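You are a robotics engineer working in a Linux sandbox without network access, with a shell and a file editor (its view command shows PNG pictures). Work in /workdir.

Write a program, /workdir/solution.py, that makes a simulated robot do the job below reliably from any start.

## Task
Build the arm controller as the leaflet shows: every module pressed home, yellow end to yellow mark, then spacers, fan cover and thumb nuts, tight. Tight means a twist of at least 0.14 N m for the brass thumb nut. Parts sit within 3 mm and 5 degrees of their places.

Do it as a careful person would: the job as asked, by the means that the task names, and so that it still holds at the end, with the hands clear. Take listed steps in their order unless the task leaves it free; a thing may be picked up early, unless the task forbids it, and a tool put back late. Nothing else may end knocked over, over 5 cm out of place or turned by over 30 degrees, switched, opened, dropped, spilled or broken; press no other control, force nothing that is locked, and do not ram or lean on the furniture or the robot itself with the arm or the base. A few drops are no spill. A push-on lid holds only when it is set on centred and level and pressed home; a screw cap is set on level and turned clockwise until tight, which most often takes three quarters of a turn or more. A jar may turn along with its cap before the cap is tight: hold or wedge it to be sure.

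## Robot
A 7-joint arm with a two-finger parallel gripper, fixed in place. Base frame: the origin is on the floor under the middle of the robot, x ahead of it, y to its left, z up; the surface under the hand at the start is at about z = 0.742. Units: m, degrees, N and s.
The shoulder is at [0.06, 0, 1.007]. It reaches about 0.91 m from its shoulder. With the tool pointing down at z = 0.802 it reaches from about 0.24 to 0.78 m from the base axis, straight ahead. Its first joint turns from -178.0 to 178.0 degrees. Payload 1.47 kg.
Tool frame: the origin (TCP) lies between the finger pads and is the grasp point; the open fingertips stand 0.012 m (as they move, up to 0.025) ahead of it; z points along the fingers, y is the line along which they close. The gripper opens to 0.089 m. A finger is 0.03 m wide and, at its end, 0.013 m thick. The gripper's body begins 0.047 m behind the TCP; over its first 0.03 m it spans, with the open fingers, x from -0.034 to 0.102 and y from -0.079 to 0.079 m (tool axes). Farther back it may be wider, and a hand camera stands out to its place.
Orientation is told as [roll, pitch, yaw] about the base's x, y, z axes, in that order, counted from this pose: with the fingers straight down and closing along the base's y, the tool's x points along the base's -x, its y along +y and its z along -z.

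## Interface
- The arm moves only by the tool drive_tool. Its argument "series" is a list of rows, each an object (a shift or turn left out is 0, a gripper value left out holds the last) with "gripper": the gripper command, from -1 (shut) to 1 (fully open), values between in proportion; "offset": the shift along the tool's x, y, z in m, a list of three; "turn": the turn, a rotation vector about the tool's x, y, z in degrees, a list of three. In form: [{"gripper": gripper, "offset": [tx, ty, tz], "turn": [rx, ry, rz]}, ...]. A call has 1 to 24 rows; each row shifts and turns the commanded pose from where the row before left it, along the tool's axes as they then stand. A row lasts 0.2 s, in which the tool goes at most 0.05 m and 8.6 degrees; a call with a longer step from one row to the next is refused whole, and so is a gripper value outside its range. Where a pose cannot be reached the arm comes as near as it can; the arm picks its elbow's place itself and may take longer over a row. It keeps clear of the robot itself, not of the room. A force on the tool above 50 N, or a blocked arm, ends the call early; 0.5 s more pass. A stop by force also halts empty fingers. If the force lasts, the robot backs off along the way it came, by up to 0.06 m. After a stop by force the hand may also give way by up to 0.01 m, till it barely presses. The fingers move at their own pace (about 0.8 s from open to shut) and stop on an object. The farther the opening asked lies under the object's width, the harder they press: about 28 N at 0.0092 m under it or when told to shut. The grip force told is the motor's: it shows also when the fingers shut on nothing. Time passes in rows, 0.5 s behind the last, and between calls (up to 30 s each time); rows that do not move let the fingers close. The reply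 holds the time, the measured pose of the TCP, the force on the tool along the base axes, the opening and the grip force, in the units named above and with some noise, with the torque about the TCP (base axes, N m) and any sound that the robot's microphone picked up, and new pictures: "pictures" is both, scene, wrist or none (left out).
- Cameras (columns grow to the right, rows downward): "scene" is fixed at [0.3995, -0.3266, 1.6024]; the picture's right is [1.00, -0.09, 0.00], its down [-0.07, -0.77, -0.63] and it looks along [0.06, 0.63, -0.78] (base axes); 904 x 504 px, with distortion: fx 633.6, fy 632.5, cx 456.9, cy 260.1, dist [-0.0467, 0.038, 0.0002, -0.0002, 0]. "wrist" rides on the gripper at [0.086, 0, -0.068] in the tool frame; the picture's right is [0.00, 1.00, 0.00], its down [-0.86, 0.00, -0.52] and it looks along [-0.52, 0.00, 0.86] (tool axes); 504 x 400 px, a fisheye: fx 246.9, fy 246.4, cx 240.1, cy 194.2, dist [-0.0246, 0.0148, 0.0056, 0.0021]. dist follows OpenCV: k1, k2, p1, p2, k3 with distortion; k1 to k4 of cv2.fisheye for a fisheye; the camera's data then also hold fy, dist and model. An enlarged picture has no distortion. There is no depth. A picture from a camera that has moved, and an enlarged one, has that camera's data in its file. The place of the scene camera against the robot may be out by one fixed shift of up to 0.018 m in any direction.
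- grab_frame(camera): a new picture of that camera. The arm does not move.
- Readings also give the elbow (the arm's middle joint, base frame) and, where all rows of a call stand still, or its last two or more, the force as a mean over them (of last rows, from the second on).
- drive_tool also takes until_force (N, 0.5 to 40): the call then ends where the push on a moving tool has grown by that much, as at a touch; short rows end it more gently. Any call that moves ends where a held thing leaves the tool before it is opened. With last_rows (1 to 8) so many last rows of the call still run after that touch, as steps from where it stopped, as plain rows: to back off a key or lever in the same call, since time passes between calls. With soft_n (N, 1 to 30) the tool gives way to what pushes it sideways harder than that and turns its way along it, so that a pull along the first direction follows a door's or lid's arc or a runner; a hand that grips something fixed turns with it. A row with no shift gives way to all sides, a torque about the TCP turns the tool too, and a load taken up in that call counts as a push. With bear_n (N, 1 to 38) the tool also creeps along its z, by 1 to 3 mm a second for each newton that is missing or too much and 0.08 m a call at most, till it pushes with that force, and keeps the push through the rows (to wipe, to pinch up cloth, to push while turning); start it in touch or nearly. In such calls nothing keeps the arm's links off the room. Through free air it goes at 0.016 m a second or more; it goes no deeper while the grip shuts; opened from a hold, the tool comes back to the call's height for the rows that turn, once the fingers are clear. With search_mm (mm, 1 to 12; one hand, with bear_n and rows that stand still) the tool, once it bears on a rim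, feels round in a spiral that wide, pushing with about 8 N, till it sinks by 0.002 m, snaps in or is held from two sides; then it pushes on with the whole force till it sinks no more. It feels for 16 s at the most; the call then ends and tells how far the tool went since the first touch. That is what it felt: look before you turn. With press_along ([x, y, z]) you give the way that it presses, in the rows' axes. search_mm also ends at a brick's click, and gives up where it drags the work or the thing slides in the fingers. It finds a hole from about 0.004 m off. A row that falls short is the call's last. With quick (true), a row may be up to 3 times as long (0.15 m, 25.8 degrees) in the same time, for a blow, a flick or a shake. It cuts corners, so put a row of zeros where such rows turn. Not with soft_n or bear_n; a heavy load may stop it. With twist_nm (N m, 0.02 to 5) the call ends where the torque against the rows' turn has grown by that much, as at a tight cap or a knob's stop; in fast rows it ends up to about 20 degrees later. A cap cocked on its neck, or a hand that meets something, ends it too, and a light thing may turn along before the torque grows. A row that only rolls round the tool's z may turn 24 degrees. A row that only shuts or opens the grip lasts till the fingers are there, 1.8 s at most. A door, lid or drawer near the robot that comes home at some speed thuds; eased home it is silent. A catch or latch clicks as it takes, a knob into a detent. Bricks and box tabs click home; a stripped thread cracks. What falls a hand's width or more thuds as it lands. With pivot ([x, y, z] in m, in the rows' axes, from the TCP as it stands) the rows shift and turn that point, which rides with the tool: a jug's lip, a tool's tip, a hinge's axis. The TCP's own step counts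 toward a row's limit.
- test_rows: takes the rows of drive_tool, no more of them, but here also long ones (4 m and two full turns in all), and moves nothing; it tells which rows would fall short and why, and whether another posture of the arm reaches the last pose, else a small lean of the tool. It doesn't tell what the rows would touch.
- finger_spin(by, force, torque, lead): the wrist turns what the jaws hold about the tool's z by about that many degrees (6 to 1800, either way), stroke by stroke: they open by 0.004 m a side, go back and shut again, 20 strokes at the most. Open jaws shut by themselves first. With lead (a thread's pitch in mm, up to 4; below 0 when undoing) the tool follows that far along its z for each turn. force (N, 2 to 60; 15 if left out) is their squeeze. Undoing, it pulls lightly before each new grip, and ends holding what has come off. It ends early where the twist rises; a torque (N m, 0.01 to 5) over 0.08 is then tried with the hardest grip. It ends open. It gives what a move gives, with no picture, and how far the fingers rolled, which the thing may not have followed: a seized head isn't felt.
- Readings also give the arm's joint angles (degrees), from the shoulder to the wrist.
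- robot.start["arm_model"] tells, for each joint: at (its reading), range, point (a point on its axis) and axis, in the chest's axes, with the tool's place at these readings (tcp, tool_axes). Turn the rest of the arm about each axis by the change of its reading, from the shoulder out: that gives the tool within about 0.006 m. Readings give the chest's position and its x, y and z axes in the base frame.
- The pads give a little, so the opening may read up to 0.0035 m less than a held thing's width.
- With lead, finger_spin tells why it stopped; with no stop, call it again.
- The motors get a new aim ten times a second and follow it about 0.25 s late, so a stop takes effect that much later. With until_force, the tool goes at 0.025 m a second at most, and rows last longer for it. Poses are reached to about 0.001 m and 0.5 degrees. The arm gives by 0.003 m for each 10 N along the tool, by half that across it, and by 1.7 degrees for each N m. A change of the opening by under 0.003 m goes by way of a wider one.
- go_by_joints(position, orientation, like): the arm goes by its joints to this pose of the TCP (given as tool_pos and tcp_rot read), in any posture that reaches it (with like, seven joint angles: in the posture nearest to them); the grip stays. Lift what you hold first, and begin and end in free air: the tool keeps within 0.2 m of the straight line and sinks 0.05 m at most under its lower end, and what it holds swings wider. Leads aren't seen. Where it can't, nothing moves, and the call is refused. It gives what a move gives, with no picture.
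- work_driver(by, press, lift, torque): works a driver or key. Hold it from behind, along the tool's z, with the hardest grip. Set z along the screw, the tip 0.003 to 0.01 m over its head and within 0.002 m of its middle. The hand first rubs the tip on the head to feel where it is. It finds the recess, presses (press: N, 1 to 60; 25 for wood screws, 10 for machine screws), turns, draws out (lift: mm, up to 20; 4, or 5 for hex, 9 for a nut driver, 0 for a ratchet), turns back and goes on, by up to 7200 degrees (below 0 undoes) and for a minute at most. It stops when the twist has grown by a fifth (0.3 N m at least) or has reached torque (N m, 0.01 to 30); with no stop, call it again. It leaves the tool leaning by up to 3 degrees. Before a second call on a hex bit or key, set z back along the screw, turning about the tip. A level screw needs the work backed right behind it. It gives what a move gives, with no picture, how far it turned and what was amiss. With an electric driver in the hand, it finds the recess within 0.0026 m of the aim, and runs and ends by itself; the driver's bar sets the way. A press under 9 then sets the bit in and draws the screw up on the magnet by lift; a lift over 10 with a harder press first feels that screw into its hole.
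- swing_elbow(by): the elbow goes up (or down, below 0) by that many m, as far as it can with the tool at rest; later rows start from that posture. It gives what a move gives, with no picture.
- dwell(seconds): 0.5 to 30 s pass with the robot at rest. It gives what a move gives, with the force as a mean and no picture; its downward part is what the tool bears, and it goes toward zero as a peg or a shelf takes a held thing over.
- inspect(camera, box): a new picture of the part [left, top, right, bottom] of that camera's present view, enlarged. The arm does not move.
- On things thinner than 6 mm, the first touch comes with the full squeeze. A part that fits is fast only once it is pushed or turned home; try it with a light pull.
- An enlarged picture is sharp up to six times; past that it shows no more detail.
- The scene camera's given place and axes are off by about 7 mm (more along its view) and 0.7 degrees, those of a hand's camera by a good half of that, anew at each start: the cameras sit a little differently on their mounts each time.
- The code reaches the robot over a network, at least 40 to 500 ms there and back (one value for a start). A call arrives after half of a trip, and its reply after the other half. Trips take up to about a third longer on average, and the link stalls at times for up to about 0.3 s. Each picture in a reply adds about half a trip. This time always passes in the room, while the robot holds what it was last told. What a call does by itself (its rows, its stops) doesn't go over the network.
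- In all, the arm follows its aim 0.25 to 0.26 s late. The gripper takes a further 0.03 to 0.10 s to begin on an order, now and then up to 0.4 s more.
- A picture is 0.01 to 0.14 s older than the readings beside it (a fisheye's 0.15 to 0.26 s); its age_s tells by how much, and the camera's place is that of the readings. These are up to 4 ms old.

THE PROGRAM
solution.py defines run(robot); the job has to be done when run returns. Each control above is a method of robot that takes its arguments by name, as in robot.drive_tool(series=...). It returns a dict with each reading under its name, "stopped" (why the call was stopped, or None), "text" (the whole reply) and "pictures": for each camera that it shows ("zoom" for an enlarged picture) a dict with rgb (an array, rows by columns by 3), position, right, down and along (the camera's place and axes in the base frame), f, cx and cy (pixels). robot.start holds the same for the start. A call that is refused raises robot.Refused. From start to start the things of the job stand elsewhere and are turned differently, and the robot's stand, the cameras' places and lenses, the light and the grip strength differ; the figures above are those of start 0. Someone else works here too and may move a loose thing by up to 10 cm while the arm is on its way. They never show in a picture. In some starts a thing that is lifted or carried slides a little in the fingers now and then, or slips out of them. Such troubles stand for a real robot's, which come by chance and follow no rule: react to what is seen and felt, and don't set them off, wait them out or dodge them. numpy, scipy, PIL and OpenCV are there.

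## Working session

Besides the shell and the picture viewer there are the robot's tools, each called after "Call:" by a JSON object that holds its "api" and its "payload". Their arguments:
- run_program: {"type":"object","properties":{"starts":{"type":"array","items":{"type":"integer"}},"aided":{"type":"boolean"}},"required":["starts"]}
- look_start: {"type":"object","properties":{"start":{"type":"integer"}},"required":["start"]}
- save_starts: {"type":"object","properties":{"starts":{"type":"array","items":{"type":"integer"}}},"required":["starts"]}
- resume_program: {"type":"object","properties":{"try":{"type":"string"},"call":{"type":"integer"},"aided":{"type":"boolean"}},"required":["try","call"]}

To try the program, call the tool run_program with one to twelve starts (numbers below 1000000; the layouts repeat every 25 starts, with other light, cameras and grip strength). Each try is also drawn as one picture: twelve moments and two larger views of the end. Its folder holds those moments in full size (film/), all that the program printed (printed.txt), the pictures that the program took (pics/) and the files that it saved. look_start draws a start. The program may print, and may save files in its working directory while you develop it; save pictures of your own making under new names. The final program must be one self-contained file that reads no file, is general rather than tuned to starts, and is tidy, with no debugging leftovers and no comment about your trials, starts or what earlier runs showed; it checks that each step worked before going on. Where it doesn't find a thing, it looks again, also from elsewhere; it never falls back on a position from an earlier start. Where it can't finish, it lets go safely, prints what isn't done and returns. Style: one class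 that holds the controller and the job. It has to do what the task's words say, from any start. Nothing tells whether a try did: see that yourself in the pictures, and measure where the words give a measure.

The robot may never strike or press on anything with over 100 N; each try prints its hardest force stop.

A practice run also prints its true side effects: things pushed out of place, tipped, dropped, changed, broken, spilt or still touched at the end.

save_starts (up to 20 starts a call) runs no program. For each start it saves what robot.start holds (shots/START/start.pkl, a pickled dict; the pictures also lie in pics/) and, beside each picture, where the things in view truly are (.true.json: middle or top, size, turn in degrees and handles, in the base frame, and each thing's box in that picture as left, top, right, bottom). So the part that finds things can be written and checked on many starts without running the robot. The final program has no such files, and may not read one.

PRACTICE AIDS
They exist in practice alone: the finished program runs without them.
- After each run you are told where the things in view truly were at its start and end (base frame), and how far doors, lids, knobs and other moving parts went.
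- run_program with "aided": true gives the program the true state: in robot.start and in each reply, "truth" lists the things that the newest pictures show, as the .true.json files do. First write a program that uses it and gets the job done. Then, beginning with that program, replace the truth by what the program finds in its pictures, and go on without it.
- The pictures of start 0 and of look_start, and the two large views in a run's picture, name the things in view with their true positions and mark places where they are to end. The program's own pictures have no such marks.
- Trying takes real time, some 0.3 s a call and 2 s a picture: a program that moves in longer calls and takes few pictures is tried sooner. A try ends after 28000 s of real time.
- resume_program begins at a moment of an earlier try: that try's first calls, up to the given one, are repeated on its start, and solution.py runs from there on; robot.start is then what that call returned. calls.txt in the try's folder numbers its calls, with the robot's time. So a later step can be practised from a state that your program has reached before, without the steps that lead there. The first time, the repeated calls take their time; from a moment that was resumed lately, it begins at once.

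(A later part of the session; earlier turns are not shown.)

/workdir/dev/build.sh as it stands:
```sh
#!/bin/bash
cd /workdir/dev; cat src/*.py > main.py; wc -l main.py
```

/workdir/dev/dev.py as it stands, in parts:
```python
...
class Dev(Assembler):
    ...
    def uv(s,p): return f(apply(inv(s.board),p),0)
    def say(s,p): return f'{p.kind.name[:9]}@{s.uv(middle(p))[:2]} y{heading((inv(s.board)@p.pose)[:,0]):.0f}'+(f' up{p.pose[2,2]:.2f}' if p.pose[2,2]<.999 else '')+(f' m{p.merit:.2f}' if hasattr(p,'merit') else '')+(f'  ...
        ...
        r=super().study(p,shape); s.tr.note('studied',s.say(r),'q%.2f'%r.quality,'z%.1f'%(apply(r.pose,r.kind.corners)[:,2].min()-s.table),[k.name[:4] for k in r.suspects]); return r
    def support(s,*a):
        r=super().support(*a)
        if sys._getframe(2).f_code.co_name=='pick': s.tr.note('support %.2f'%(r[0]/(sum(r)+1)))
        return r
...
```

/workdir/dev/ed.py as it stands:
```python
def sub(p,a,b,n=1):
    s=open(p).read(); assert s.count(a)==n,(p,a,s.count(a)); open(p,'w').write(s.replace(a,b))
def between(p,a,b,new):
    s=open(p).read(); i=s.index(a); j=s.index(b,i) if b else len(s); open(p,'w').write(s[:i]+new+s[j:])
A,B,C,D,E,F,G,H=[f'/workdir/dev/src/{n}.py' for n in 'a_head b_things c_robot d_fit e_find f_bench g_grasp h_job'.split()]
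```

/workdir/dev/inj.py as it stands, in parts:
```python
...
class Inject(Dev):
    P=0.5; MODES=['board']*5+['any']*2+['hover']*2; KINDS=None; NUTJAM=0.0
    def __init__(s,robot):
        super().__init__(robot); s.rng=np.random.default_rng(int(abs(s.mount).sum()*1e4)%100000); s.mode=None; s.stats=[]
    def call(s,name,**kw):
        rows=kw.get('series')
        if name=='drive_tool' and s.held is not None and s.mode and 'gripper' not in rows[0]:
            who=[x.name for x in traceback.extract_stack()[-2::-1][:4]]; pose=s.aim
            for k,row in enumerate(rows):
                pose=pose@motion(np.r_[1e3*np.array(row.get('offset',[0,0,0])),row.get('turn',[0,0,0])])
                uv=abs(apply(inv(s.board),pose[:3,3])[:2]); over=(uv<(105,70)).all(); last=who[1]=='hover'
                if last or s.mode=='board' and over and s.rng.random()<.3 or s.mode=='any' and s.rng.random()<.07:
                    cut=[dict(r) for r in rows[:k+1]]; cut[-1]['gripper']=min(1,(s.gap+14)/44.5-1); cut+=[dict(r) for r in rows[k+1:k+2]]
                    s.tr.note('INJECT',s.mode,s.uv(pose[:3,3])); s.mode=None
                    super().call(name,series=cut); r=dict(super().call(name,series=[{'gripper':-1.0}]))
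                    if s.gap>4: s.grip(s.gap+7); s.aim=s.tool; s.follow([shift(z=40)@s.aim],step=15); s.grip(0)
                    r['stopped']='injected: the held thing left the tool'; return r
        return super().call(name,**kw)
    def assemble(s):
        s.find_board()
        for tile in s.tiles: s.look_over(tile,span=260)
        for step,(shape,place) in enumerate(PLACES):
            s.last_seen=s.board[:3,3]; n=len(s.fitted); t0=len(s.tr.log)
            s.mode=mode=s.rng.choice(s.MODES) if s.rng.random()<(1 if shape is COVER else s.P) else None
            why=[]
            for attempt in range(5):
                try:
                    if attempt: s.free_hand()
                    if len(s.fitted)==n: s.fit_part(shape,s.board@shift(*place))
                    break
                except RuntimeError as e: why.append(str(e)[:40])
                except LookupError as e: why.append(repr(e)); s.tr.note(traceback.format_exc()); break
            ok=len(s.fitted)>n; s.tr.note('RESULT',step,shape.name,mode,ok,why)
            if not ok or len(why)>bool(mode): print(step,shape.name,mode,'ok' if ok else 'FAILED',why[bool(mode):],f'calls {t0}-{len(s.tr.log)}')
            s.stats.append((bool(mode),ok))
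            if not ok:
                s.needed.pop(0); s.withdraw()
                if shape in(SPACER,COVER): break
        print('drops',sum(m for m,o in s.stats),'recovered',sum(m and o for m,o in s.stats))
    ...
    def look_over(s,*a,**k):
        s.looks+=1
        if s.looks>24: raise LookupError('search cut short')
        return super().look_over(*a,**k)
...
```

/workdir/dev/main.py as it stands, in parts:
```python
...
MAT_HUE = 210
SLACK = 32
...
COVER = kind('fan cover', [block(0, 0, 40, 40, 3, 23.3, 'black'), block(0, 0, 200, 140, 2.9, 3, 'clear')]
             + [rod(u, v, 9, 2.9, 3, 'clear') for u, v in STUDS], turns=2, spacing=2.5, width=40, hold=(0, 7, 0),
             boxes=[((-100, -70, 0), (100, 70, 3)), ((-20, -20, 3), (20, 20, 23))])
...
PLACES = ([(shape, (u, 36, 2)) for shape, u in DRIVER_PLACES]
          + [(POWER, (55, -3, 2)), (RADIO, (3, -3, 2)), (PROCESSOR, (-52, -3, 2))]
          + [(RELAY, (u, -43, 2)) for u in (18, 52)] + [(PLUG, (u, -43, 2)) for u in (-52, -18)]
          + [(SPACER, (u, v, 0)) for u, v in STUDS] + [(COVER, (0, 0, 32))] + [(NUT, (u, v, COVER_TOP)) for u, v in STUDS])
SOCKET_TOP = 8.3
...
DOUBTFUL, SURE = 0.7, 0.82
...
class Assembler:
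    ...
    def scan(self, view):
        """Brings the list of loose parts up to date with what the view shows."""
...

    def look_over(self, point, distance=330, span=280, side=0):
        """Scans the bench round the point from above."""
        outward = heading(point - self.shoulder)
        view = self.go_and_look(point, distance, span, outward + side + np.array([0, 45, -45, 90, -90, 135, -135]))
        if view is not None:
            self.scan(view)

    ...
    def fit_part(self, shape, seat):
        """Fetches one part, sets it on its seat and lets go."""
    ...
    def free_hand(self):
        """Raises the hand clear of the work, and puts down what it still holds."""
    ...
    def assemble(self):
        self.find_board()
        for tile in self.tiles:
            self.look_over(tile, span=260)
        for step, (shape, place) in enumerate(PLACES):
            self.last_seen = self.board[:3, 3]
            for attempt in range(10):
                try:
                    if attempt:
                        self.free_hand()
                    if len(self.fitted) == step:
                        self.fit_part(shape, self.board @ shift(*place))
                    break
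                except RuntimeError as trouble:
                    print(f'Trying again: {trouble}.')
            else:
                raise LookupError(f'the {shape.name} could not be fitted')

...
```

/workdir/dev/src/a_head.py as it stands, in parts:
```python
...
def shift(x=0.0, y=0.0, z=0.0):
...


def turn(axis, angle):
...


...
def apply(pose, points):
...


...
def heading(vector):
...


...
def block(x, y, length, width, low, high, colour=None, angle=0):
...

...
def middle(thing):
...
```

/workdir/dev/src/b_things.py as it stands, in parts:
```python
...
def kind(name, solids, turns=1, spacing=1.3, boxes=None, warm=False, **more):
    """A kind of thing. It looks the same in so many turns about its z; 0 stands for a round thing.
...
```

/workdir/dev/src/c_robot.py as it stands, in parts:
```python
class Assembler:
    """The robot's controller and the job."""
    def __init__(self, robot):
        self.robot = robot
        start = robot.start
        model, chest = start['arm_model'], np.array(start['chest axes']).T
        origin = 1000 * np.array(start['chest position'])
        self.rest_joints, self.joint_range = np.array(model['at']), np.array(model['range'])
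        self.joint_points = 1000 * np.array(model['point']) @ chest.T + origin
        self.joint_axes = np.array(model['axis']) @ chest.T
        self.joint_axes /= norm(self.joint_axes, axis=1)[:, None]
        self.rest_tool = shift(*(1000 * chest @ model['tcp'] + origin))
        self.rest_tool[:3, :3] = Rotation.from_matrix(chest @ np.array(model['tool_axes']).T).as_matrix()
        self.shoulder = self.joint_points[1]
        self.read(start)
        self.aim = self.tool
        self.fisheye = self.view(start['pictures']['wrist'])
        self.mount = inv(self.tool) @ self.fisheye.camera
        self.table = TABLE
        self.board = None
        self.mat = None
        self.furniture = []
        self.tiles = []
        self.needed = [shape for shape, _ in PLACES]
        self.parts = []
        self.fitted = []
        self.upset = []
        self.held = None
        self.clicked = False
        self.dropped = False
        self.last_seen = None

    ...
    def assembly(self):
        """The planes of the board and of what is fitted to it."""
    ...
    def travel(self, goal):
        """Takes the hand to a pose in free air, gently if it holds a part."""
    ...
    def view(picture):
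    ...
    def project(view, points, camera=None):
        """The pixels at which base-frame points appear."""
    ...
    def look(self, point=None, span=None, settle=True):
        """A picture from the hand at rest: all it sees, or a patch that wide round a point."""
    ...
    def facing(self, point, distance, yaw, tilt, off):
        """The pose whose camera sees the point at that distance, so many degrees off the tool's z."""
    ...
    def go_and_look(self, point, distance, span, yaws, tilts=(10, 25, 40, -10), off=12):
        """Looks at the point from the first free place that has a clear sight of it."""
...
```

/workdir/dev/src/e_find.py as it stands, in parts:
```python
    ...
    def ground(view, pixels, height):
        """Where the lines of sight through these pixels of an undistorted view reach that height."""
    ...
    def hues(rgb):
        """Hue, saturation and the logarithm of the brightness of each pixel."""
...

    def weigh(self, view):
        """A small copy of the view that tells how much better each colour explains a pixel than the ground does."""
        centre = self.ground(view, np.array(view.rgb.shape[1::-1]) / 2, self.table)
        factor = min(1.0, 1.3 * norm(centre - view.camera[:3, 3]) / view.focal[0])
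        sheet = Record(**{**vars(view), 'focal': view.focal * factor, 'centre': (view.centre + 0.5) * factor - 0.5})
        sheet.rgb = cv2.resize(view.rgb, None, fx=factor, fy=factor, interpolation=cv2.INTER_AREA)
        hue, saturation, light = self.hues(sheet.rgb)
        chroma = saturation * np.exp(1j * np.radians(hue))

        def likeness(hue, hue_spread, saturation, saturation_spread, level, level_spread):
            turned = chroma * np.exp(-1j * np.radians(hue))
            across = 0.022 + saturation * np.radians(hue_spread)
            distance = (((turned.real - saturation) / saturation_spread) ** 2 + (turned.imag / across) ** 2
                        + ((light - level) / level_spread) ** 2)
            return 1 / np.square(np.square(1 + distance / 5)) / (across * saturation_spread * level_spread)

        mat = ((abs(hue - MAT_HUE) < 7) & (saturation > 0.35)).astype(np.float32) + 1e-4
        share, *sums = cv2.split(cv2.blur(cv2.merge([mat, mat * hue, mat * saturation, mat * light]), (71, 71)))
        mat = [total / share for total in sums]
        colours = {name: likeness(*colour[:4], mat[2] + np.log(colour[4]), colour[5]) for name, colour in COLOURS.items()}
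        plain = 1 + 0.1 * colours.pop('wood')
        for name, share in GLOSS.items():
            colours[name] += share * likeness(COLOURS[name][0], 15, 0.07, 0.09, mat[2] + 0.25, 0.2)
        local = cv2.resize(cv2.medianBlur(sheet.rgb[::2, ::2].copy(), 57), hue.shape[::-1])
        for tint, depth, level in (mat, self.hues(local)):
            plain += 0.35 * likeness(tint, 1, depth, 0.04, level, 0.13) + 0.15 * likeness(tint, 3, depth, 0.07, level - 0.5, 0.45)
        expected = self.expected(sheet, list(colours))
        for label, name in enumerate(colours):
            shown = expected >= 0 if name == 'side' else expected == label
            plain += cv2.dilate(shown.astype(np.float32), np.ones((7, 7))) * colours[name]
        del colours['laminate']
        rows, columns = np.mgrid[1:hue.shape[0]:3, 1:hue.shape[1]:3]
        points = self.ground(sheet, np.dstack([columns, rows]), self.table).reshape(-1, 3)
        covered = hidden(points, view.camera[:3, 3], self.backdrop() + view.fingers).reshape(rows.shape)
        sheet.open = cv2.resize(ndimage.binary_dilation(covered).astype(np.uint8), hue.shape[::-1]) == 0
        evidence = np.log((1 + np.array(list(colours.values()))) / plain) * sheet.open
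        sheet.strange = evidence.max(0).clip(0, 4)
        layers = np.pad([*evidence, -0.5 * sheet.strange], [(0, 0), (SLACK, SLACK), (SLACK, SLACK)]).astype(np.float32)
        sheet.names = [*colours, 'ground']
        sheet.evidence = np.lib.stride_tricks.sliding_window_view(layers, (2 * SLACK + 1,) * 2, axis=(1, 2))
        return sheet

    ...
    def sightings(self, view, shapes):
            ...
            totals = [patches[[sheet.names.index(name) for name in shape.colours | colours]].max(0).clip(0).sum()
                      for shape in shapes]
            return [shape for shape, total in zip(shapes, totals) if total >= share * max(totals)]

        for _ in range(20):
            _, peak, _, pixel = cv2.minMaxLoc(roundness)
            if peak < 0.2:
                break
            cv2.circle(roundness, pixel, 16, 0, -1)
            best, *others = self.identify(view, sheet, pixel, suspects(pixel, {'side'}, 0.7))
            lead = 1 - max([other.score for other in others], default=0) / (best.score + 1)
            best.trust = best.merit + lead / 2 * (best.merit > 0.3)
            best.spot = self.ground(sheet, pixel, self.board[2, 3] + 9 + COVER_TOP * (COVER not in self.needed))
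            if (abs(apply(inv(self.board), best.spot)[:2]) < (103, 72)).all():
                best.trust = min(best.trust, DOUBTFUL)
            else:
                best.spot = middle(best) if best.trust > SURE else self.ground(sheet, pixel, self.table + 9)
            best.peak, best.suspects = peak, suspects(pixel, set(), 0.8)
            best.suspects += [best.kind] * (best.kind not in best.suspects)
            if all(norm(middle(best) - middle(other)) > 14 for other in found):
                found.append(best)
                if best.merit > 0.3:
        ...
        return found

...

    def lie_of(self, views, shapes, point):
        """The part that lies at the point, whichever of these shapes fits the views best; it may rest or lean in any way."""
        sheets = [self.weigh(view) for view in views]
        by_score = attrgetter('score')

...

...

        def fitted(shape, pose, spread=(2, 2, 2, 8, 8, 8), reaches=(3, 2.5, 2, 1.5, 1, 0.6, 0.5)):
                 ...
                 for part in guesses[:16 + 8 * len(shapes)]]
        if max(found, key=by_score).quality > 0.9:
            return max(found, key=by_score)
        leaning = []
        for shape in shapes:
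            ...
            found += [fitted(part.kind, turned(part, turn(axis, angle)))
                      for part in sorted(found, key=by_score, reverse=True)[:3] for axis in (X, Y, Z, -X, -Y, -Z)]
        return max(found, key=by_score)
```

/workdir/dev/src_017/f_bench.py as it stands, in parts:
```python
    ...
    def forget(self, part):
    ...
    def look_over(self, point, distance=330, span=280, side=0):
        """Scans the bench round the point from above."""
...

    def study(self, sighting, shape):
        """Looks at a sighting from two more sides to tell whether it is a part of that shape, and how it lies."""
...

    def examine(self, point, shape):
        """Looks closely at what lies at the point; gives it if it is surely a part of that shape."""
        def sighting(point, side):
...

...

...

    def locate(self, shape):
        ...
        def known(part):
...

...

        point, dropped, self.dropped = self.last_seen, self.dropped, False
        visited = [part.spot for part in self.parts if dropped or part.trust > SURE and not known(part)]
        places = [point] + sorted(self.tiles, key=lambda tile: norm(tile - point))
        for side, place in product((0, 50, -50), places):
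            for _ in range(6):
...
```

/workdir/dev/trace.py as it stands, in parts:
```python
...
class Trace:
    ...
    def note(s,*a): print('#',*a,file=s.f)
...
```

```bash
cd /workdir/dev; cat > /tmp/e.py <<'E'
from ed import *
sub(E,'''    def weigh(self, view):
        """A small copy of the view that tells how much better each colour explains a pixel than the ground does."""
        centre = self.ground(view, np.array(view.rgb.shape[1::-1]) / 2, self.table)
        factor = min(1.0, 1.3 * norm(centre - view.camera[:3, 3]) / view.focal[0])
        sheet = Record(**{**vars(view), 'focal': view.focal * factor, 'centre': (view.centre + 0.5) * factor - 0.5})
        sheet.rgb = cv2.resize(view.rgb, None, fx=factor, fy=factor, interpolation=cv2.INTER_AREA)
        hue, saturation, light''','''    def align(self, earlier, view):
        """An earlier picture of the board from about the same place, laid over the view."""
        pixels = np.dstack(np.meshgrid(*map(np.arange, view.rgb.shape[1::-1])))
        places = self.project(earlier, self.ground(view, pixels, self.board[2, 3] + SOCKET_TOP)).astype(np.float32)
        rough = cv2.remap(earlier.rgb, places, None, cv2.INTER_LINEAR, borderMode=cv2.BORDER_REPLICATE)
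        window = cv2.createHanningWindow(view.rgb.shape[1::-1], cv2.CV_64F)
        places += cv2.phaseCorrelate(view.rgb.mean(2), rough.mean(2), window)[0]
        return cv2.remap(earlier.rgb, places, None, cv2.INTER_LINEAR, borderMode=cv2.BORDER_REPLICATE)

    def weigh(self, view, earlier=None):
        """A small copy of the view that tells how much better each colour explains a pixel than the ground does.

        What the ground looks like is taken from an earlier view of the same place, if there is one.
        """
        centre = self.ground(view, np.array(view.rgb.shape[1::-1]) / 2, self.table)
        factor = min(1.0, 1.3 * norm(centre - view.camera[:3, 3]) / view.focal[0])
        sheet = Record(**{**vars(view), 'focal': view.focal * factor, 'centre': (view.centre + 0.5) * factor - 0.5})
        sheet.rgb = cv2.resize(view.rgb, None, fx=factor, fy=factor, interpolation=cv2.INTER_AREA)
        hue, saturation, light''')
between(E,"        mat = ((abs(hue - MAT_HUE) < 7)","        colours = {name: likeness",'''        mat = ((abs(hue - MAT_HUE) < 7) & (saturation > 0.35)) + 1e-6
        share, *sums = (cv2.blur(part, (71, 71)) + 0.01 * part.mean() for part in mat * [0 * hue + 1, hue, saturation, light])
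        mat = [(total / share).astype(np.float32) for total in sums]
''')
between(E,"        local = cv2.resize(cv2.medianBlur","        del colours['laminate']",'''        if earlier is None:
            local = cv2.resize(cv2.medianBlur(sheet.rgb[::2, ::2].copy(), 57), hue.shape[::-1])
            expected = self.expected(sheet, list(colours))
            for label, name in enumerate(colours):
                shown = expected >= 0 if name == 'side' else expected == label
                plain += cv2.dilate(shown.astype(np.float32), np.ones((7, 7))) * colours[name]
        else:
            local = cv2.resize(self.align(earlier, view), None, fx=factor, fy=factor, interpolation=cv2.INTER_AREA)
        for tint, depth, level in (mat, self.hues(local)):
            plain += 0.35 * likeness(tint, 1, depth, 0.04, level, 0.13) + 0.15 * likeness(tint, 3, depth, 0.07, level - 0.5, 0.45)
''')
between(E,"            best.spot = self.ground(sheet, pixel, self.board","            best.peak, best",'''            best.spot = middle(best) if best.trust > SURE else self.ground(sheet, pixel, self.table + 9)
''')
sub(E,'''            cv2.circle(roundness, pixel, 16, 0, -1)
''','''            cv2.circle(roundness, pixel, 16, 0, -1)
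            if (abs(apply(inv(self.board), self.ground(sheet, pixel, self.board[2, 3] + 5))[:2]) < (103, 72)).all():
                continue
''')
sub(E,'''    def lie_of(self, views, shapes, point):
        """The part that lies at the point, whichever of these shapes fits the views best; it may rest or lean in any way."""
        sheets = [self.weigh(view) for view in views]
''','''    def lie_of(self, views, sheets, shapes, point):
        """The part that lies at the point, resting or leaning in any way.

        It is of whichever shape best fits the edges in the views and the colours in the sheets.
        """
''')
between(F,"    def study(self","    def examine(self",'''    def side_views(self, point, shape):
        """Close views of a part at the point from two sides."""
        outward, framing = heading(point - self.shoulder), (280, 300) if shape is COVER else (170, 110)
        views = [self.go_and_look(point, *framing, outward + side * np.array([55, 35, 75, 0, 110, 140]), (45, 35, 25, 10))
                 for side in (1, -1)]
        return [view for view in views if view is not None]

    def study(self, sighting, shape):
        """Looks at a sighting from two more sides to tell whether it is a part of that shape, and how it lies."""
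        views = sighting.views + self.side_views(sighting.spot, shape)
        shapes = [other for other in sighting.suspects if (other is COVER) == (shape is COVER)]
        part = self.lie_of(views, [self.weigh(view) for view in views], shapes, sighting.spot)
        part.spot, part.suspects, part.peak, part.marked = middle(part), shapes, sighting.peak, True
        if part.trust > SURE:
            self.upset.append(part.kind)
            self.forget(sighting)
            self.parts.append(part)
        return part

    def picture_board(self):
        """Views of the board from above and from two sides, to tell later what has changed on it."""
        centre = self.board[:3, 3]
        outward = heading(centre - self.shoulder)
        views = [self.go_and_look(centre, 330, 310, outward + side + np.array([0, 20, -20, 40, -40]), (tilt, tilt - 10))
                 for side, tilt in ((0, 12), (75, 42), (-75, 42))]
        self.board_views = [view for view in views if view is not None]

    def search_board(self, shape):
        """A part of this shape that has come to lie on the board since it was last pictured, or None."""
        points = apply(self.board, np.mgrid[-120:121:3, -84:85:3, -3:55:3].reshape(3, -1).T)
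        sheets, votes = [], np.zeros(len(points))
        for earlier in self.board_views:
            self.travel(earlier.tool)
            sheet = self.weigh(self.look(self.board[:3, 3], 310), earlier)
            layers = sheet.evidence[[sheet.names.index(name) for name in shape.colours], ..., SLACK, SLACK]
            fresh = ndimage.gaussian_filter(layers.max(0).clip(0, 3), 4)
            votes += ndimage.map_coordinates(fresh, self.project(sheet, points).T[::-1], order=1) / len(self.board_views)
            sheets.append(sheet)
        self.vote = votes.max()
        if votes.max() < 0.6:
            return None
        point = points[votes.argmax()]
        self.travel(self.facing(point, 300 if shape is COVER else 200, heading(point - self.shoulder), 10, 12))
        views = [self.look(point, 300 if shape is COVER else 130)] + self.side_views(point, shape)
        part = self.lie_of(views, sheets, [shape], point)
        return part if part.trust > 0.5 else None

''')
sub(E,'''        if max(found, key=by_score).quality > 0.9:
            return max(found, key=by_score)
''','''        if max(found, key=by_score).quality > 0.9:
            return self.levelled(max(found, key=by_score))
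''')
sub(E,'''                      for part in sorted(found, key=by_score, reverse=True)[:3] for axis in (X, Y, Z, -X, -Y, -Z)]
        return max(found, key=by_score)''','''                      for part in sorted(found, key=by_score, reverse=True)[:3] for axis in (X, Y, Z, -X, -Y, -Z)]
        return self.levelled(max(found, key=by_score))

    @staticmethod
    def levelled(part):
        """The part, taken as standing level if it very nearly does."""
        if part.pose[2, 2] > 0.998:
            part.pose = shift(*middle(part)) @ turn(Z, heading(part.pose[:, 0])) @ shift(*-part.kind.middle)
        return part''')
between(F,"        point, dropped, self.dropped =","        for side, place in product",'''        part = self.search_board(shape) if shape in self.upset else None
        if part is not None:
            return part
        point, dropped, self.dropped = self.last_seen, self.dropped, False
        visited = [part.spot for part in self.parts if part.trust > SURE and (dropped or not known(part))]
        places = [point] + sorted(self.tiles, key=lambda tile: norm(tile - point))
        if dropped:
            self.look_over(point)
''')
sub(C,"        self.tiles = []\n","        self.tiles = []\n        self.board_views = []\n")
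sub(H,'''            self.last_seen = self.board[:3, 3]
            for attempt in range(10):
                try:
                    if attempt:
                        self.free_hand()
                    if len(self.fitted) == step:
                        self.fit_part(shape, self.board @ shift(*place))
                    break''','''            self.last_seen = self.board[:3, 3]
            for attempt in range(10):
                try:
                    if attempt:
                        self.free_hand()
                    if len(self.fitted) == step:
                        self.fit_part(shape, self.board @ shift(*place))
                    self.picture_board()
                    break''')
sub(H,'''            self.look_over(tile, span=260)
''','''            self.look_over(tile, span=260)
        self.picture_board()
''')
E
PYTHONPATH=. python /tmp/e.py && ./build.sh; sed -n '/def locate/,/LookupError/p' src/f_bench.py
```

```text
1477 main.py
    def locate(self, shape):
        """Finds a loose part of this shape, searching outward from where one was last seen.

        A part that has just been dropped is sought first where nothing lay before.
        """
        def known(part):
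            return part.kind is shape and part.trust > SURE

        def remoteness(part):
            return norm(part.spot - point) if known(part) else 1000 + (norm(part.spot - point) + 100) / part.peak

        part = self.search_board(shape) if shape in self.upset else None
        if part is not None:
            return part
        point, dropped, self.dropped = self.last_seen, self.dropped, False
        visited = [part.spot for part in self.parts if part.trust > SURE and (dropped or not known(part))]
        places = [point] + sorted(self.tiles, key=lambda tile: norm(tile - point))
        if dropped:
            self.look_over(point)
        for side, place in product((0, 50, -50), places):
            for _ in range(6):
                leads = [part for part in self.parts
                         if shape in part.suspects and all(norm(part.spot - spot) > 12 for spot in visited)]
                if not leads:
                    break
                lead = min(leads, key=remoteness)
                visited.append(lead.spot)
                part = self.examine(lead.spot, shape)
                if part is not None:
                    self.last_seen = part.spot
                    return part
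                if known(lead):
                    self.look_over(lead.spot)
            self.look_over(place, side=side)
            visited = [] if place is places[-1] else visited
        raise LookupError(f'no {shape.name} was found')
```

```bash
cd /workdir/dev; cat > /tmp/e.py <<'E'
from ed import *
sub(E,'''            if (abs(apply(inv(self.board), self.ground(sheet, pixel, self.board[2, 3] + 5))[:2]) < (103, 72)).all():
                continue
''','')
sub(E,'''* sheet.open

        def suspects''','''* sheet.open
        outline = self.project(sheet, apply(self.board, block(0, 0, 206, 144, 0, 5).corners[1]))
        cv2.fillConvexPoly(roundness, outline.clip(-2000, 2000).astype(np.int32), 0)

        def suspects''')
between(F,"    def look_over(self","    def study(self",'''    def look_down(self, point, distance, span, side=0):
        yaws = heading(point - self.shoulder) + side + np.array([0, 45, -45, 90, -90, 135, -135])
        return self.go_and_look(point, distance, span, yaws)

    def look_over(self, point, distance=330, span=280, side=0):
        """Scans the bench round the point from above."""
        view = self.look_down(point, distance, span, side)
        if view is not None:
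            self.scan(view)

    def side_views(self, point, shape):
        """Close views of a part at the point from two sides."""
        outward, framing = heading(point - self.shoulder), (280, 300) if shape is COVER else (170, 110)
        views = [self.go_and_look(point, *framing, outward + side * np.array([55, 35, 75, 0, 110, 140]), (45, 35, 25, 10))
                 for side in (1, -1)]
        return [view for view in views if view is not None]

''')
between(F,"        self.travel(self.facing(point, 300 if","        return part if part.trust > 0.5",'''        above = self.look_down(point, *((300, 300) if shape is COVER else (200, 130)))
        part = self.lie_of([above] * (above is not None) + self.side_views(point, shape), sheets, [shape], point)
''')
sub('dev.py',"    def support(s,*a):",'''    def search_board(s,shape):
        s.vote=-1; r=super().search_board(shape); s.tr.note('board search vote %.2f'%s.vote,r and (s.say(r),'z%.1f'%s.uv(middle(r))[2],'q%.2f'%r.quality)); return r
    def picture_board(s):
        super().picture_board()
        if s.fitted:
            p=s.fitted[-1]; out=[]
            for v in s.board_views:
                w=Record(**{**vars(v),'assembly':v.assembly[:-len(p.kind.boxes)]}); m,l=Assembler.support(s,w,p.kind,p.pose); out.append(round(m/(m+l+1),2))
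            s.tr.note('check',p.kind.name,out)
    def support(s,*a):''')
sub('inj.py',"        for step,(shape,place) in enumerate(PLACES):\n","        for step,(shape,place) in enumerate(PLACES):\n            s.picture_board()\n")
sub('inj.py',"P=0.5; MODES=['board']*5+['any']*2+['hover']*2","P=0.6; MODES=['board']*6+['hover']*3")
sub('inj.py',"s.rng.random()<.3","s.rng.random()<.5")
sub('inj.py',"if s.looks>24","if s.looks>14")
E
PYTHONPATH=. python /tmp/e.py && ./build.sh; python -c "import inj"; cat ../solution.py; df -h /workdir | tail -1
```

```text
1479 main.py
import sys; sys.path.insert(0,'/workdir/dev')
from inj import run
/dev/vda        252G  1.8G   80G   3% /
```

Call:
{"api": "run_program", "payload": {"starts": [125,126,127,129,130,132,134,137], "aided": true}}

```text
start 125: the program ran to its end; ended at 2710 s after 1218 calls; force stops 0; side effects: ctl driver on the floor; ctl relay on the floor; picture: runs/018_start125/film.png
truly, at the start (base frame, m): white cover spacer middle [0.571, 0.302, 0.758], turned 101.0 degrees; white cover spacer middle [0.388, 0.527, 0.758], turned 164.0 degrees; white cover spacer middle [0.619, 0.315, 0.758], turned -155.0 degrees; white cover spacer middle [0.431, 0.666, 0.758], turned -51.0 degrees; clear fan cover middle [0.286, 0.375, 0.753], turned 44.0 degrees; red driver module middle [0.661, 0.272, 0.753], turned 0.0 degrees; purple driver module middle [0.594, 0.147, 0.753], turned -98.0 degrees; purple driver module middle [0.615, 0.045, 0.753], turned -176.0 degrees; red driver module middle [0.797, 0.216, 0.753], turned 71.0 degrees; blue processor stick middle [0.368, 0.201, 0.749], turned -57.0 degrees; black radio module middle [0.689, 0.01, 0.749], turned 8.0 degrees; teal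 power module middle [0.718, 0.186, 0.752], turned -141.0 degrees; orange relay middle [0.313, 0.263, 0.753], turned -139.0 degrees; orange relay middle [0.672, 0.09, 0.753], turned -127.0 degrees; green terminal plug middle [0.479, 0.407, 0.752], turned 36.0 degrees; green terminal plug middle [0.484, 0.053, 0.752], turned -63.0 degrees
truly, at the end (base frame, m): white cover spacer middle [0.609, 0.051, 0.749], turned -85.0 degrees; white cover spacer middle [0.388, 0.527, 0.758], turned 164.0 degrees; white cover spacer middle [0.619, 0.315, 0.758], turned -155.0 degrees; white cover spacer middle [0.431, 0.666, 0.758], turned -51.0 degrees; clear fan cover middle [0.287, 0.376, 0.753], turned 44.0 degrees; red driver module middle [0.469, 0.315, 0.767], turned -45.0 degrees; purple driver module middle [0.63, 0.37, 0.011], turned -4.0 degrees; purple driver module middle [0.517, 0.266, 0.767], turned -45.0 degrees; red driver module middle [0.541, 0.242, 0.767], turned -45.0 degrees; blue processor stick middle [0.441, 0.288, 0.763], turned -45.0 degrees; black radio module middle [0.6, 0.125, 0.749], turned 4.0 degrees; teal power module middle [0.516, 0.212, 0.765], turned -45.0 degrees; orange relay middle [0.14, -0.226, 0.008], turned 170.0 degrees; orange relay middle [0.486, 0.186, 0.766], turned -45.0 degrees; green terminal plug middle [0.412, 0.259, 0.765], turned 135.0 degrees; green terminal plug middle [0.436, 0.235, 0.765], turned -45.0 degrees
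0 red driver None ok ['the red driver is not where it was'] calls 56-121
1 purple driver board FAILED ["LookupError('search cut short')"] calls 130-211
3 red driver None ok ['a move ended early: out of reach'] calls 306-422
5 black radio module board FAILED ['a move ended early: injected: the held t', "LookupError('search cut short')"] calls 498-713
7 orange relay board FAILED ["LookupError('search cut short')"] calls 756-870
11 spacer board FAILED ["LookupError('search cut short')"] calls 1061-1214
drops 7 recovered 3
Not fitted: spacer, spacer, spacer, fan cover, thumb nut, thumb nut, thumb nut, thumb nut
done 8 t 2710.1 cpu 972

start 126: the program ran to its end; ended at 3345 s after 1341 calls; force stops 7, the hardest at 50 N; side effects: none; picture: runs/018_start126/film.png
truly, at the start (base frame, m): white cover spacer middle [0.366, 0.202, 0.758], turned -129.0 degrees; white cover spacer middle [0.311, 0.595, 0.758], turned -64.0 degrees; white cover spacer middle [0.266, 0.281, 0.758], turned 71.0 degrees; white cover spacer middle [0.224, 0.54, 0.758], turned -11.0 degrees; clear fan cover middle [0.271, 0.426, 0.753], turned 45.0 degrees; red driver module middle [0.334, 0.22, 0.753], turned -54.0 degrees; purple driver module middle [0.73, 0.145, 0.753], turned 133.0 degrees; purple driver module middle [0.663, 0.08, 0.753], turned -160.0 degrees; red driver module middle [0.473, 0.099, 0.753], turned 104.0 degrees; blue processor stick middle [0.699, 0.22, 0.749], turned -65.0 degrees; black radio module middle [0.627, 0.175, 0.749], turned 19.0 degrees; teal power module middle [0.562, 0.205, 0.752], turned 127.0 degrees; orange relay middle [0.525, 0.021, 0.753], turned 42.0 degrees; orange relay middle [0.608, 0.304, 0.753], turned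 22.0 degrees; green terminal plug middle [0.839, 0.291, 0.752], turned -52.0 degrees; green terminal plug middle [0.605, 0.232, 0.752], turned 177.0 degrees
truly, at the end (base frame, m): white cover spacer middle [0.359, 0.31, 0.76], turned 124.0 degrees; white cover spacer middle [0.311, 0.595, 0.758], turned -64.0 degrees; white cover spacer middle [0.266, 0.281, 0.758], turned 71.0 degrees; white cover spacer middle [0.224, 0.54, 0.758], turned -11.0 degrees; clear fan cover middle [0.271, 0.426, 0.753], turned 45.0 degrees; red driver module middle [0.433, 0.35, 0.767], turned -45.0 degrees; purple driver module middle [0.588, 0.083, 0.751], turned 7.0 degrees; purple driver module middle [0.457, 0.326, 0.767], turned -45.0 degrees; red driver module middle [0.506, 0.278, 0.767], turned -45.0 degrees; blue processor stick middle [0.405, 0.323, 0.763], turned -45.0 degrees; black radio module middle [0.444, 0.284, 0.763], turned -45.0 degrees; teal power module middle [0.481, 0.248, 0.765], turned -45.0 degrees; orange relay middle [0.556, 0.146, 0.753], turned -76.0 degrees; orange relay middle [0.427, 0.245, 0.766], turned -45.0 degrees; green terminal plug middle [0.839, 0.291, 0.752], turned -52.0 degrees; green terminal plug middle [0.401, 0.271, 0.765], turned -45.0 degrees
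0 red driver None ok ['a move ended early: stopped in row 6: th', 'a move ended early: the held thing left ', 'the red driver has slipped', 'a move ended early: the held thing left '] calls 56-363
2 purple driver board FAILED ["LookupError('search cut short')"] calls 405-529
8 orange relay hover FAILED ['the orange relay has slipped', "LookupError('search cut short')"] calls 858-1086
9 green plug board FAILED ["LookupError('search cut short')"] calls 1096-1215
11 spacer hover FAILED ['a move ended early: stopped in row 3: th', 'a move ended early: stopped in row 2: th', 'a move ended early: stopped in row 1: th', 'a move ended early: stopped in row 1: th'] calls 1274-1330
drops 5 recovered 1
Not fitted: spacer, spacer, spacer, fan cover, thumb nut, thumb nut, thumb nut, thumb nut
done 8 t 3344.6 cpu 1395

start 127: the program ran to its end; ended at 6727 s after 2745 calls; force stops 3, the hardest at 68 N; side effects: none; picture: runs/018_start127/film.png
truly, at the start (base frame, m): white cover spacer middle [0.538, -0.027, 0.758], turned 38.0 degrees; white cover spacer middle [0.383, 0.064, 0.758], turned 22.0 degrees; white cover spacer middle [0.328, -0.087, 0.758], turned 117.0 degrees; white cover spacer middle [0.519, 0.231, 0.758], turned -180.0 degrees; clear fan cover middle [0.374, 0.167, 0.753], turned 4.0 degrees; red driver module middle [0.396, -0.275, 0.753], turned -107.0 degrees; purple driver module middle [0.608, -0.304, 0.753], turned -164.0 degrees; purple driver module middle [0.547, -0.26, 0.753], turned 70.0 degrees; red driver module middle [0.387, -0.357, 0.753], turned -111.0 degrees; blue processor stick middle [0.501, -0.358, 0.749], turned 23.0 degrees; black radio module middle [0.315, -0.201, 0.749], turned 88.0 degrees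; teal power module middle [0.268, -0.122, 0.752], turned 146.0 degrees; orange relay middle [0.427, -0.228, 0.753], turned 27.0 degrees; orange relay middle [0.304, -0.278, 0.753], turned 38.0 degrees; green terminal plug middle [0.276, -0.37, 0.752], turned 141.0 degrees; green terminal plug middle [0.31, 0.011, 0.752], turned 95.0 degrees
truly, at the end (base frame, m): white cover spacer middle [0.476, -0.148, 0.769], turned -83.0 degrees; white cover spacer middle [0.36, -0.148, 0.769], turned -138.0 degrees; white cover spacer middle [0.476, 0.028, 0.769], turned 12.0 degrees; white cover spacer middle [0.582, 0.22, 0.758], turned 103.0 degrees; clear fan cover middle [0.374, 0.167, 0.753], turned 4.0 degrees; red driver module middle [0.522, -0.145, 0.749], turned 66.0 degrees; purple driver module middle [0.608, -0.304, 0.753], turned -164.0 degrees; purple driver module middle [0.474, -0.251, 0.749], turned -55.0 degrees; red driver module middle [0.472, -0.286, 0.752], turned -166.0 degrees; blue processor stick middle [0.535, 0.158, 0.749], turned 41.0 degrees; black radio module middle [0.415, -0.063, 0.763], turned -91.0 degrees; teal power module middle [0.528, -0.304, 0.76], turned 61.0 degrees; orange relay middle [0.375, -0.078, 0.766], turned 90.0 degrees; orange relay middle [0.377, -0.237, 0.75], turned -110.0 degrees; green terminal plug middle [0.375, -0.013, 0.771], turned 90.0 degrees; brass thumb nut middle [0.55, -0.1, 0.748], turned 164.0 degrees
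0 red driver board FAILED ['there is no room to put the red driver d', 'there is no room to put the red driver d', 'there is no room to put the red driver d', 'there is no room to put the red driver d'] calls 53-98
1 purple driver board FAILED [] calls 111-153
2 purple driver board ok ['the purple driver could not be brought i', 'the purple driver could not be brought i'] calls 163-719
3 red driver hover FAILED ['a move ended early: stopped in row 3: th', 'a move ended early: stopped in row 4: th', 'a move ended early: stopped in row 4: th', 'a move ended early: stopped in row 3: th'] calls 728-895
4 teal power module board FAILED [] calls 908-957
6 blue processor hover FAILED ["LookupError('search cut short')"] calls 1001-1157
7 orange relay None ok ['the orange relay is not where it was', 'the orange relay is not where it was', 'the orange relay is not where it was'] calls 1169-1277
8 orange relay board FAILED ["LookupError('search cut short')"] calls 1286-1457
9 green plug hover FAILED ['the green plug is not where it was', 'the green plug is not where it was', 'the green plug is not where it was', 'the green plug is not where it was'] calls 1468-1621
10 green plug board FAILED [] calls 1631-1692
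11 spacer board ok ['the fingers met something on their way t', 'there is no way to grasp the spacer', 'the fingers met something on their way t'] calls 1702-1904
12 spacer board ok ['the spacer is not where it was', 'the spacer could not be brought into a p', 'the spacer is not where it was'] calls 1913-2311
13 spacer board ok ['a move ended early: injected: the held t', 'the spacer is not where it was'] calls 2320-2483
14 spacer hover FAILED ['the spacer is not where it was', 'the spacer is not where it was', 'the spacer is not where it was', 'the spacer is not where it was'] calls 2492-2737
drops 13 recovered 4
Not fitted: fan cover, thumb nut, thumb nut, thumb nut, thumb nut
done 6 t 6726.9 cpu 3360

start 129: the program ran to its end; ended at 4581 s after 1867 calls; force stops 0; side effects: none; picture: runs/018_start129/film.png
truly, at the start (base frame, m): white cover spacer middle [0.404, 0.595, 0.758], turned 112.0 degrees; white cover spacer middle [0.505, 0.686, 0.758], turned -169.0 degrees; white cover spacer middle [0.484, 0.392, 0.758], turned 100.0 degrees; white cover spacer middle [0.377, 0.192, 0.758], turned 42.0 degrees; clear fan cover middle [0.234, 0.454, 0.753], turned 40.0 degrees; red driver module middle [0.747, 0.228, 0.753], turned -174.0 degrees; purple driver module middle [0.514, 0.031, 0.753], turned 173.0 degrees; purple driver module middle [0.616, 0.143, 0.753], turned -14.0 degrees; red driver module middle [0.563, 0.358, 0.753], turned -116.0 degrees; blue processor stick middle [0.501, 0.128, 0.749], turned -130.0 degrees; black radio module middle [0.468, 0.077, 0.749], turned -142.0 degrees; teal power module middle [0.816, 0.273, 0.752], turned -23.0 degrees; orange relay middle [0.578, 0.318, 0.753], turned 64.0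 degrees; orange relay middle [0.457, 0.133, 0.753], turned -139.0 degrees; green terminal plug middle [0.32, 0.246, 0.752], turned -159.0 degrees; green terminal plug middle [0.628, 0.086, 0.752], turned -100.0 degrees
truly, at the end (base frame, m): white cover spacer middle [0.404, 0.595, 0.758], turned 112.0 degrees; white cover spacer middle [0.423, 0.391, 0.769], turned 129.0 degrees; white cover spacer middle [0.377, 0.192, 0.758], turned 42.0 degrees; clear fan cover middle [0.234, 0.454, 0.753], turned 40.0 degrees; red driver module middle [0.506, 0.278, 0.767], turned -45.0 degrees; purple driver module middle [0.514, 0.031, 0.753], turned 173.0 degrees; purple driver module middle [0.482, 0.302, 0.766], turned -45.0 degrees; red driver module middle [0.564, 0.094, 0.752], turned -165.0 degrees; blue processor stick middle [0.405, 0.323, 0.763], turned -46.0 degrees; black radio module middle [0.559, 0.167, 0.749], turned 33.0 degrees; teal power module middle [0.619, 0.158, 0.751], turned -119.0 degrees; orange relay middle [0.427, 0.245, 0.766], turned 135.0 degrees; orange relay middle [0.507, 0.117, 0.751], turned 58.0 degrees; green terminal plug middle [0.377, 0.295, 0.765], turned -45.0 degrees; green terminal plug middle [0.583, 0.021, 0.753], turned -102.0 degrees; brass thumb nut middle [0.38, 0.567, 0.748], turned 45.0 degrees
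0 red driver board FAILED ["LookupError('search cut short')"] calls 56-194
1 purple driver board FAILED ['there is no room to put the purple drive', 'a move ended early: stopped in row 10: t', 'a move ended early: the held thing left ', 'a move ended early: stopped in row 2: th'] calls 204-385
2 purple driver None ok ['the purple driver is not where it was'] calls 396-572
4 teal power module board FAILED ["LookupError('search cut short')"] calls 761-924
5 black radio module hover FAILED ["LookupError('search cut short')"] calls 935-1115
8 orange relay board FAILED ["LookupError('search cut short')"] calls 1368-1501
10 green plug None FAILED ["LookupError('search cut short')"] calls 1615-1694
11 spacer hover FAILED ['a move ended early: the held thing left ', 'a move ended early: stopped in row 2: th', 'the spacer has slipped', 'a move ended early: the held thing left '] calls 1704-1864
drops 10 recovered 4
Not fitted: spacer, spacer, spacer, fan cover, thumb nut, thumb nut, thumb nut, thumb nut
done 5 t 4580.5 cpu 2293

start 130: the program ran to its end; ended at 4832 s after 1902 calls; force stops 0; side effects: none; picture: runs/018_start130/film.png
truly, at the start (base frame, m): white cover spacer middle [0.468, 0.363, 0.758], turned -162.0 degrees; white cover spacer middle [0.339, 0.504, 0.758], turned -15.0 degrees; white cover spacer middle [0.392, 0.622, 0.758], turned -94.0 degrees; white cover spacer middle [0.521, 0.106, 0.758], turned 104.0 degrees; clear fan cover middle [0.223, 0.412, 0.753], turned 60.0 degrees; red driver module middle [0.707, 0.182, 0.753], turned -39.0 degrees; purple driver module middle [0.522, 0.285, 0.753], turned 176.0 degrees; purple driver module middle [0.638, 0.15, 0.753], turned 100.0 degrees; red driver module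 middle [0.646, 0.236, 0.753], turned 108.0 degrees; blue processor stick middle [0.582, 0.112, 0.749], turned 135.0 degrees; black radio module middle [0.494, 0.163, 0.749], turned -129.0 degrees; teal power module middle [0.363, 0.168, 0.752], turned -81.0 degrees; orange relay middle [0.552, 0.077, 0.753], turned 10.0 degrees; orange relay middle [0.52, 0.032, 0.753], turned -57.0 degrees; green terminal plug middle [0.477, 0.015, 0.752], turned 133.0 degrees; green terminal plug middle [0.249, 0.225, 0.752], turned 19.0 degrees
truly, at the end (base frame, m): 
4 teal power module board FAILED ['the fingers met something on their way t', 'the fingers met something on their way t', 'the fingers met something on their way t', 'the fingers met something on their way t'] calls 184-303
5 black radio module None ok ['the fingers met something on their way t', 'the black radio module is not where it w', 'the black radio module could not be brou', 'the fingers met something on their way t'] calls 314-949
10 green plug board ok ['a move ended early: injected: the held t'] calls 1189-1370
12 spacer board ok ['a move ended early: injected: the held t', 'a move ended early: out of reach'] calls 1448-1687
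13 spacer hover ok ['the spacer has slipped'] calls 1696-1786
14 spacer None FAILED ["LookupError('search cut short')"] calls 1795-1894
drops 7 recovered 6
Not fitted: fan cover, thumb nut, thumb nut, thumb nut, thumb nut
done 13 t 4831.8 cpu 2260

start 132: the program ran to its end; ended at 4152 s after 1702 calls; force stops 0; side effects: none; picture: runs/018_start132/film.png
truly, at the start (base frame, m): white cover spacer middle [0.415, 0.646, 0.758], turned -135.0 degrees; white cover spacer middle [0.489, 0.487, 0.758], turned -71.0 degrees; white cover spacer middle [0.439, 0.625, 0.758], turned -71.0 degrees; white cover spacer middle [0.367, 0.672, 0.758], turned 62.0 degrees; clear fan cover middle [0.281, 0.492, 0.753], turned -151.0 degrees; red driver module middle [0.417, 0.263, 0.753], turned -52.0 degrees; purple driver module middle [0.61, 0.105, 0.753], turned -100.0 degrees; purple driver module middle [0.584, 0.154, 0.753], turned -19.0 degrees; red driver module middle [0.57, 0.064, 0.753], turned -93.0 degrees; blue processor stick middle [0.593, 0.214, 0.749], turned 158.0 degrees; black radio module middle [0.355, 0.245, 0.749], turned 25.0 degrees; teal power module middle [0.625, 0.248, 0.752], turned 128.0 degrees; orange relay middle [0.773, 0.254, 0.753], turned 133.0 degrees; orange relay middle [0.543, 0.133, 0.753], turned -166.0 degrees; green terminal plug middle [0.525, 0.17, 0.752], turned -51.0 degrees; green terminal plug middle [0.582, 0.382, 0.752], turned 177.0 degrees
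truly, at the end (base frame, m): white cover spacer middle [0.415, 0.646, 0.758], turned -135.0 degrees; white cover spacer middle [0.339, 0.286, 0.758], turned 44.0 degrees; white cover spacer middle [0.439, 0.625, 0.758], turned -71.0 degrees; white cover spacer middle [0.367, 0.672, 0.758], turned 62.0 degrees; clear fan cover middle [0.281, 0.492, 0.753], turned -151.0 degrees; red driver module middle [0.469, 0.385, 0.767], turned -45.0 degrees; purple driver module middle [0.61, 0.105, 0.753], turned -100.0 degrees; purple driver module middle [0.517, 0.337, 0.767], turned -45.0 degrees; red driver module middle [0.57, 0.064, 0.753], turned -93.0 degrees; blue processor stick middle [0.593, 0.214, 0.749], turned 158.0 degrees; black radio module middle [0.479, 0.32, 0.763], turned -44.0 degrees; teal power module middle [0.516, 0.283, 0.765], turned -45.0 degrees; orange relay middle [0.773, 0.254, 0.753], turned 133.0 degrees; orange relay middle [0.542, 0.25, 0.764], turned 70.0 degrees; green terminal plug middle [0.525, 0.17, 0.752], turned -51.0 degrees; green terminal plug middle [0.412, 0.33, 0.765], turned 135.0 degrees
1 purple driver hover FAILED [] calls 162-211
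2 purple driver None ok ['the purple driver has slipped', 'a move ended early: the held thing left '] calls 221-280
3 red driver hover FAILED [] calls 289-370
4 teal power module None ok ['the fingers did not close on the teal po', 'the teal power module could not be broug', 'the teal power module could not be broug'] calls 380-1016
6 blue processor None FAILED ["LookupError('search cut short')"] calls 1119-1175
7 orange relay board FAILED ['no free way was found', 'no free way was found', 'no free way was found', 'no free way was found'] calls 1185-1229
8 orange relay None FAILED ["LookupError('search cut short')"] calls 1242-1299
9 green plug board ok ['the green plug is not where it was'] calls 1309-1418
10 green plug None FAILED ["LookupError('search cut short')"] calls 1427-1513
11 spacer board FAILED ["LookupError('search cut short')"] calls 1525-1700
drops 7 recovered 3
Not fitted: spacer, spacer, spacer, fan cover, thumb nut, thumb nut, thumb nut, thumb nut
done 5 t 4152.5 cpu 2591

start 134: the program ran to its end; ended at 4553 s after 1897 calls; force stops 0; side effects: ctl relay on the floor; picture: runs/018_start134/film.png
truly, at the start (base frame, m): white cover spacer middle [0.483, 0.502, 0.758], turned 87.0 degrees; white cover spacer middle [0.346, 0.389, 0.758], turned 156.0 degrees; white cover spacer middle [0.494, 0.67, 0.758], turned -136.0 degrees; white cover spacer middle [0.43, 0.499, 0.758], turned 10.0 degrees; clear fan cover middle [0.299, 0.508, 0.753], turned 44.0 degrees; red driver module middle [0.616, 0.355, 0.753], turned -151.0 degrees; purple driver module middle [0.677, 0.302, 0.753], turned -5.0 degrees; purple driver module middle [0.605, 0.216, 0.753], turned 74.0 degrees; red driver module middle [0.517,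 0.101, 0.753], turned -61.0 degrees; blue processor stick middle [0.719, 0.156, 0.749], turned 156.0 degrees; black radio module middle [0.555, 0.151, 0.749], turned -66.0 degrees; teal power module middle [0.575, 0.047, 0.752], turned -44.0 degrees; orange relay middle [0.417, 0.432, 0.753], turned 124.0 degrees; orange relay middle [0.364, 0.22, 0.753], turned -116.0 degrees; green terminal plug middle [0.478, 0.203, 0.752], turned 83.0 degrees; green terminal plug middle [0.625, 0.078, 0.752], turned -82.0 degrees
truly, at the end (base frame, m): white cover spacer middle [0.483, 0.502, 0.758], turned 87.0 degrees; white cover spacer middle [0.458, 0.427, 0.769], turned 150.0 degrees; white cover spacer middle [0.494, 0.67, 0.758], turned -136.0 degrees; white cover spacer middle [0.43, 0.499, 0.758], turned 10.0 degrees; clear fan cover middle [0.299, 0.508, 0.753], turned 44.0 degrees; red driver module middle [0.541, 0.313, 0.767], turned -45.0 degrees; purple driver module middle [0.517, 0.337, 0.766], turned -45.0 degrees; purple driver module middle [0.493, 0.361, 0.767], turned -45.0 degrees; red driver module middle [0.535, 0.109, 0.752], turned 66.0 degrees; blue processor stick middle [0.44, 0.359, 0.763], turned -45.0 degrees; black radio module middle [0.593, 0.186, 0.749], turned 78.0 degrees; teal power module middle [0.516, 0.283, 0.765], turned -45.0 degrees; orange relay middle [0.288, 0.377, 0.75], turned 82.0 degrees; orange relay middle [0.798, -0.263, 0.008], turned 154.0 degrees; green terminal plug middle [0.436, 0.306, 0.769], turned 135.0 degrees; green terminal plug middle [0.625, 0.078, 0.752], turned -82.0 degrees
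0 red driver hover FAILED ["LookupError('search cut short')"] calls 57-208
2 purple driver board ok ['a move ended early: the held thing left ', 'a move ended early: injected: the held t'] calls 329-469
4 teal power module board ok ['a move ended early: out of reach'] calls 527-944
5 black radio module board FAILED ["LookupError('search cut short')"] calls 953-1122
7 orange relay board FAILED ["LookupError('search cut short')"] calls 1162-1274
8 orange relay board FAILED ['the orange relay is not where it was', 'the orange relay is not where it was', 'a move ended early: injected: the held t', "LookupError('search cut short')"] calls 1285-1536
9 green plug board FAILED ["LookupError('search cut short')"] calls 1547-1687
12 spacer hover FAILED [] calls 1813-1890
drops 10 recovered 4
Not fitted: spacer, spacer, fan cover, thumb nut, thumb nut, thumb nut, thumb nut
done 7 t 4552.5 cpu 2247

start 137: the program ran to its end; ended at 4439 s after 1745 calls; force stops 0; side effects: ctl driver on the floor; picture: runs/018_start137/film.png
truly, at the start (base frame, m): white cover spacer middle [0.486, 0.494, 0.758], turned -88.0 degrees; white cover spacer middle [0.432, 0.481, 0.758], turned -162.0 degrees; white cover spacer middle [0.45, 0.534, 0.758], turned 101.0 degrees; white cover spacer middle [0.387, 0.577, 0.758], turned -127.0 degrees; clear fan cover middle [0.259, 0.497, 0.753], turned -129.0 degrees; red driver module middle [0.683, 0.209, 0.753], turned 74.0 degrees; purple driver module middle [0.755, 0.244, 0.753], turned 65.0 degrees; purple driver module middle [0.465, 0.121, 0.753], turned -26.0 degrees; red driver module middle [0.602, 0.031, 0.753], turned -169.0 degrees; blue processor stick middle [0.589, 0.191, 0.749], turned 8.0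 degrees; black radio module middle [0.674, 0.148, 0.749], turned 171.0 degrees; teal power module middle [0.585, 0.123, 0.752], turned -48.0 degrees; orange relay middle [0.754, 0.156, 0.753], turned 115.0 degrees; orange relay middle [0.678, 0.319, 0.753], turned -29.0 degrees; green terminal plug middle [0.585, 0.423, 0.752], turned -124.0 degrees; green terminal plug middle [0.863, 0.306, 0.752], turned 150.0 degrees
truly, at the end (base frame, m): white cover spacer middle [0.486, 0.494, 0.758], turned -88.0 degrees; white cover spacer middle [0.459, 0.427, 0.769], turned -146.0 degrees; white cover spacer middle [0.45, 0.534, 0.758], turned 101.0 degrees; white cover spacer middle [0.387, 0.577, 0.758], turned -127.0 degrees; clear fan cover middle [0.259, 0.497, 0.753], turned -129.0 degrees; red driver module middle [0.541, 0.313, 0.766], turned -45.0 degrees; purple driver module middle [0.517, 0.337, 0.767], turned -45.0 degrees; blue processor stick middle [0.44, 0.359, 0.763], turned -45.0 degrees; black radio module middle [0.379, 0.445, 0.749], turned 44.0 degrees; teal power module middle [0.659, 0.122, 0.752], turned 97.0 degrees; orange relay middle [0.486, 0.257, 0.766], turned 135.0 degrees; orange relay middle [0.462, 0.281, 0.766], turned 135.0 degrees; green terminal plug middle [0.412, 0.33, 0.765], turned -45.0 degrees; green terminal plug middle [0.436, 0.306, 0.765], turned 135.0 degrees; brass thumb nut middle [0.644, 0.367, 0.748], turned -166.0 degrees; brass thumb nut middle [0.299, 0.326, 0.748], turned 40.0 degrees
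0 red driver board FAILED ["LookupError('search cut short')"] calls 57-203
1 purple driver board FAILED ["LookupError('search cut short')"] calls 213-277
3 red driver board ok ['the red driver is not where it was'] calls 398-716
4 teal power module board FAILED ["LookupError('search cut short')"] calls 725-857
5 black radio module board FAILED ["LookupError('search cut short')"] calls 867-1040
6 blue processor None ok ['a move ended early: stopped in row 8: th'] calls 1050-1155
8 orange relay None ok ['the orange relay is not where it was', 'the orange relay is not where it was'] calls 1239-1464
12 spacer None FAILED ['the fingers met something on their way t', 'something lies where the spacer was to g', 'something lies where the spacer was to g', 'there is no room to put the spacer down', 'there is no room to put the spacer down'] calls 1646-1740
drops 6 recovered 2
Not fitted: spacer, spacer, fan cover, thumb nut, thumb nut, thumb nut, thumb nut
done 8 t 4438.9 cpu 2392
```

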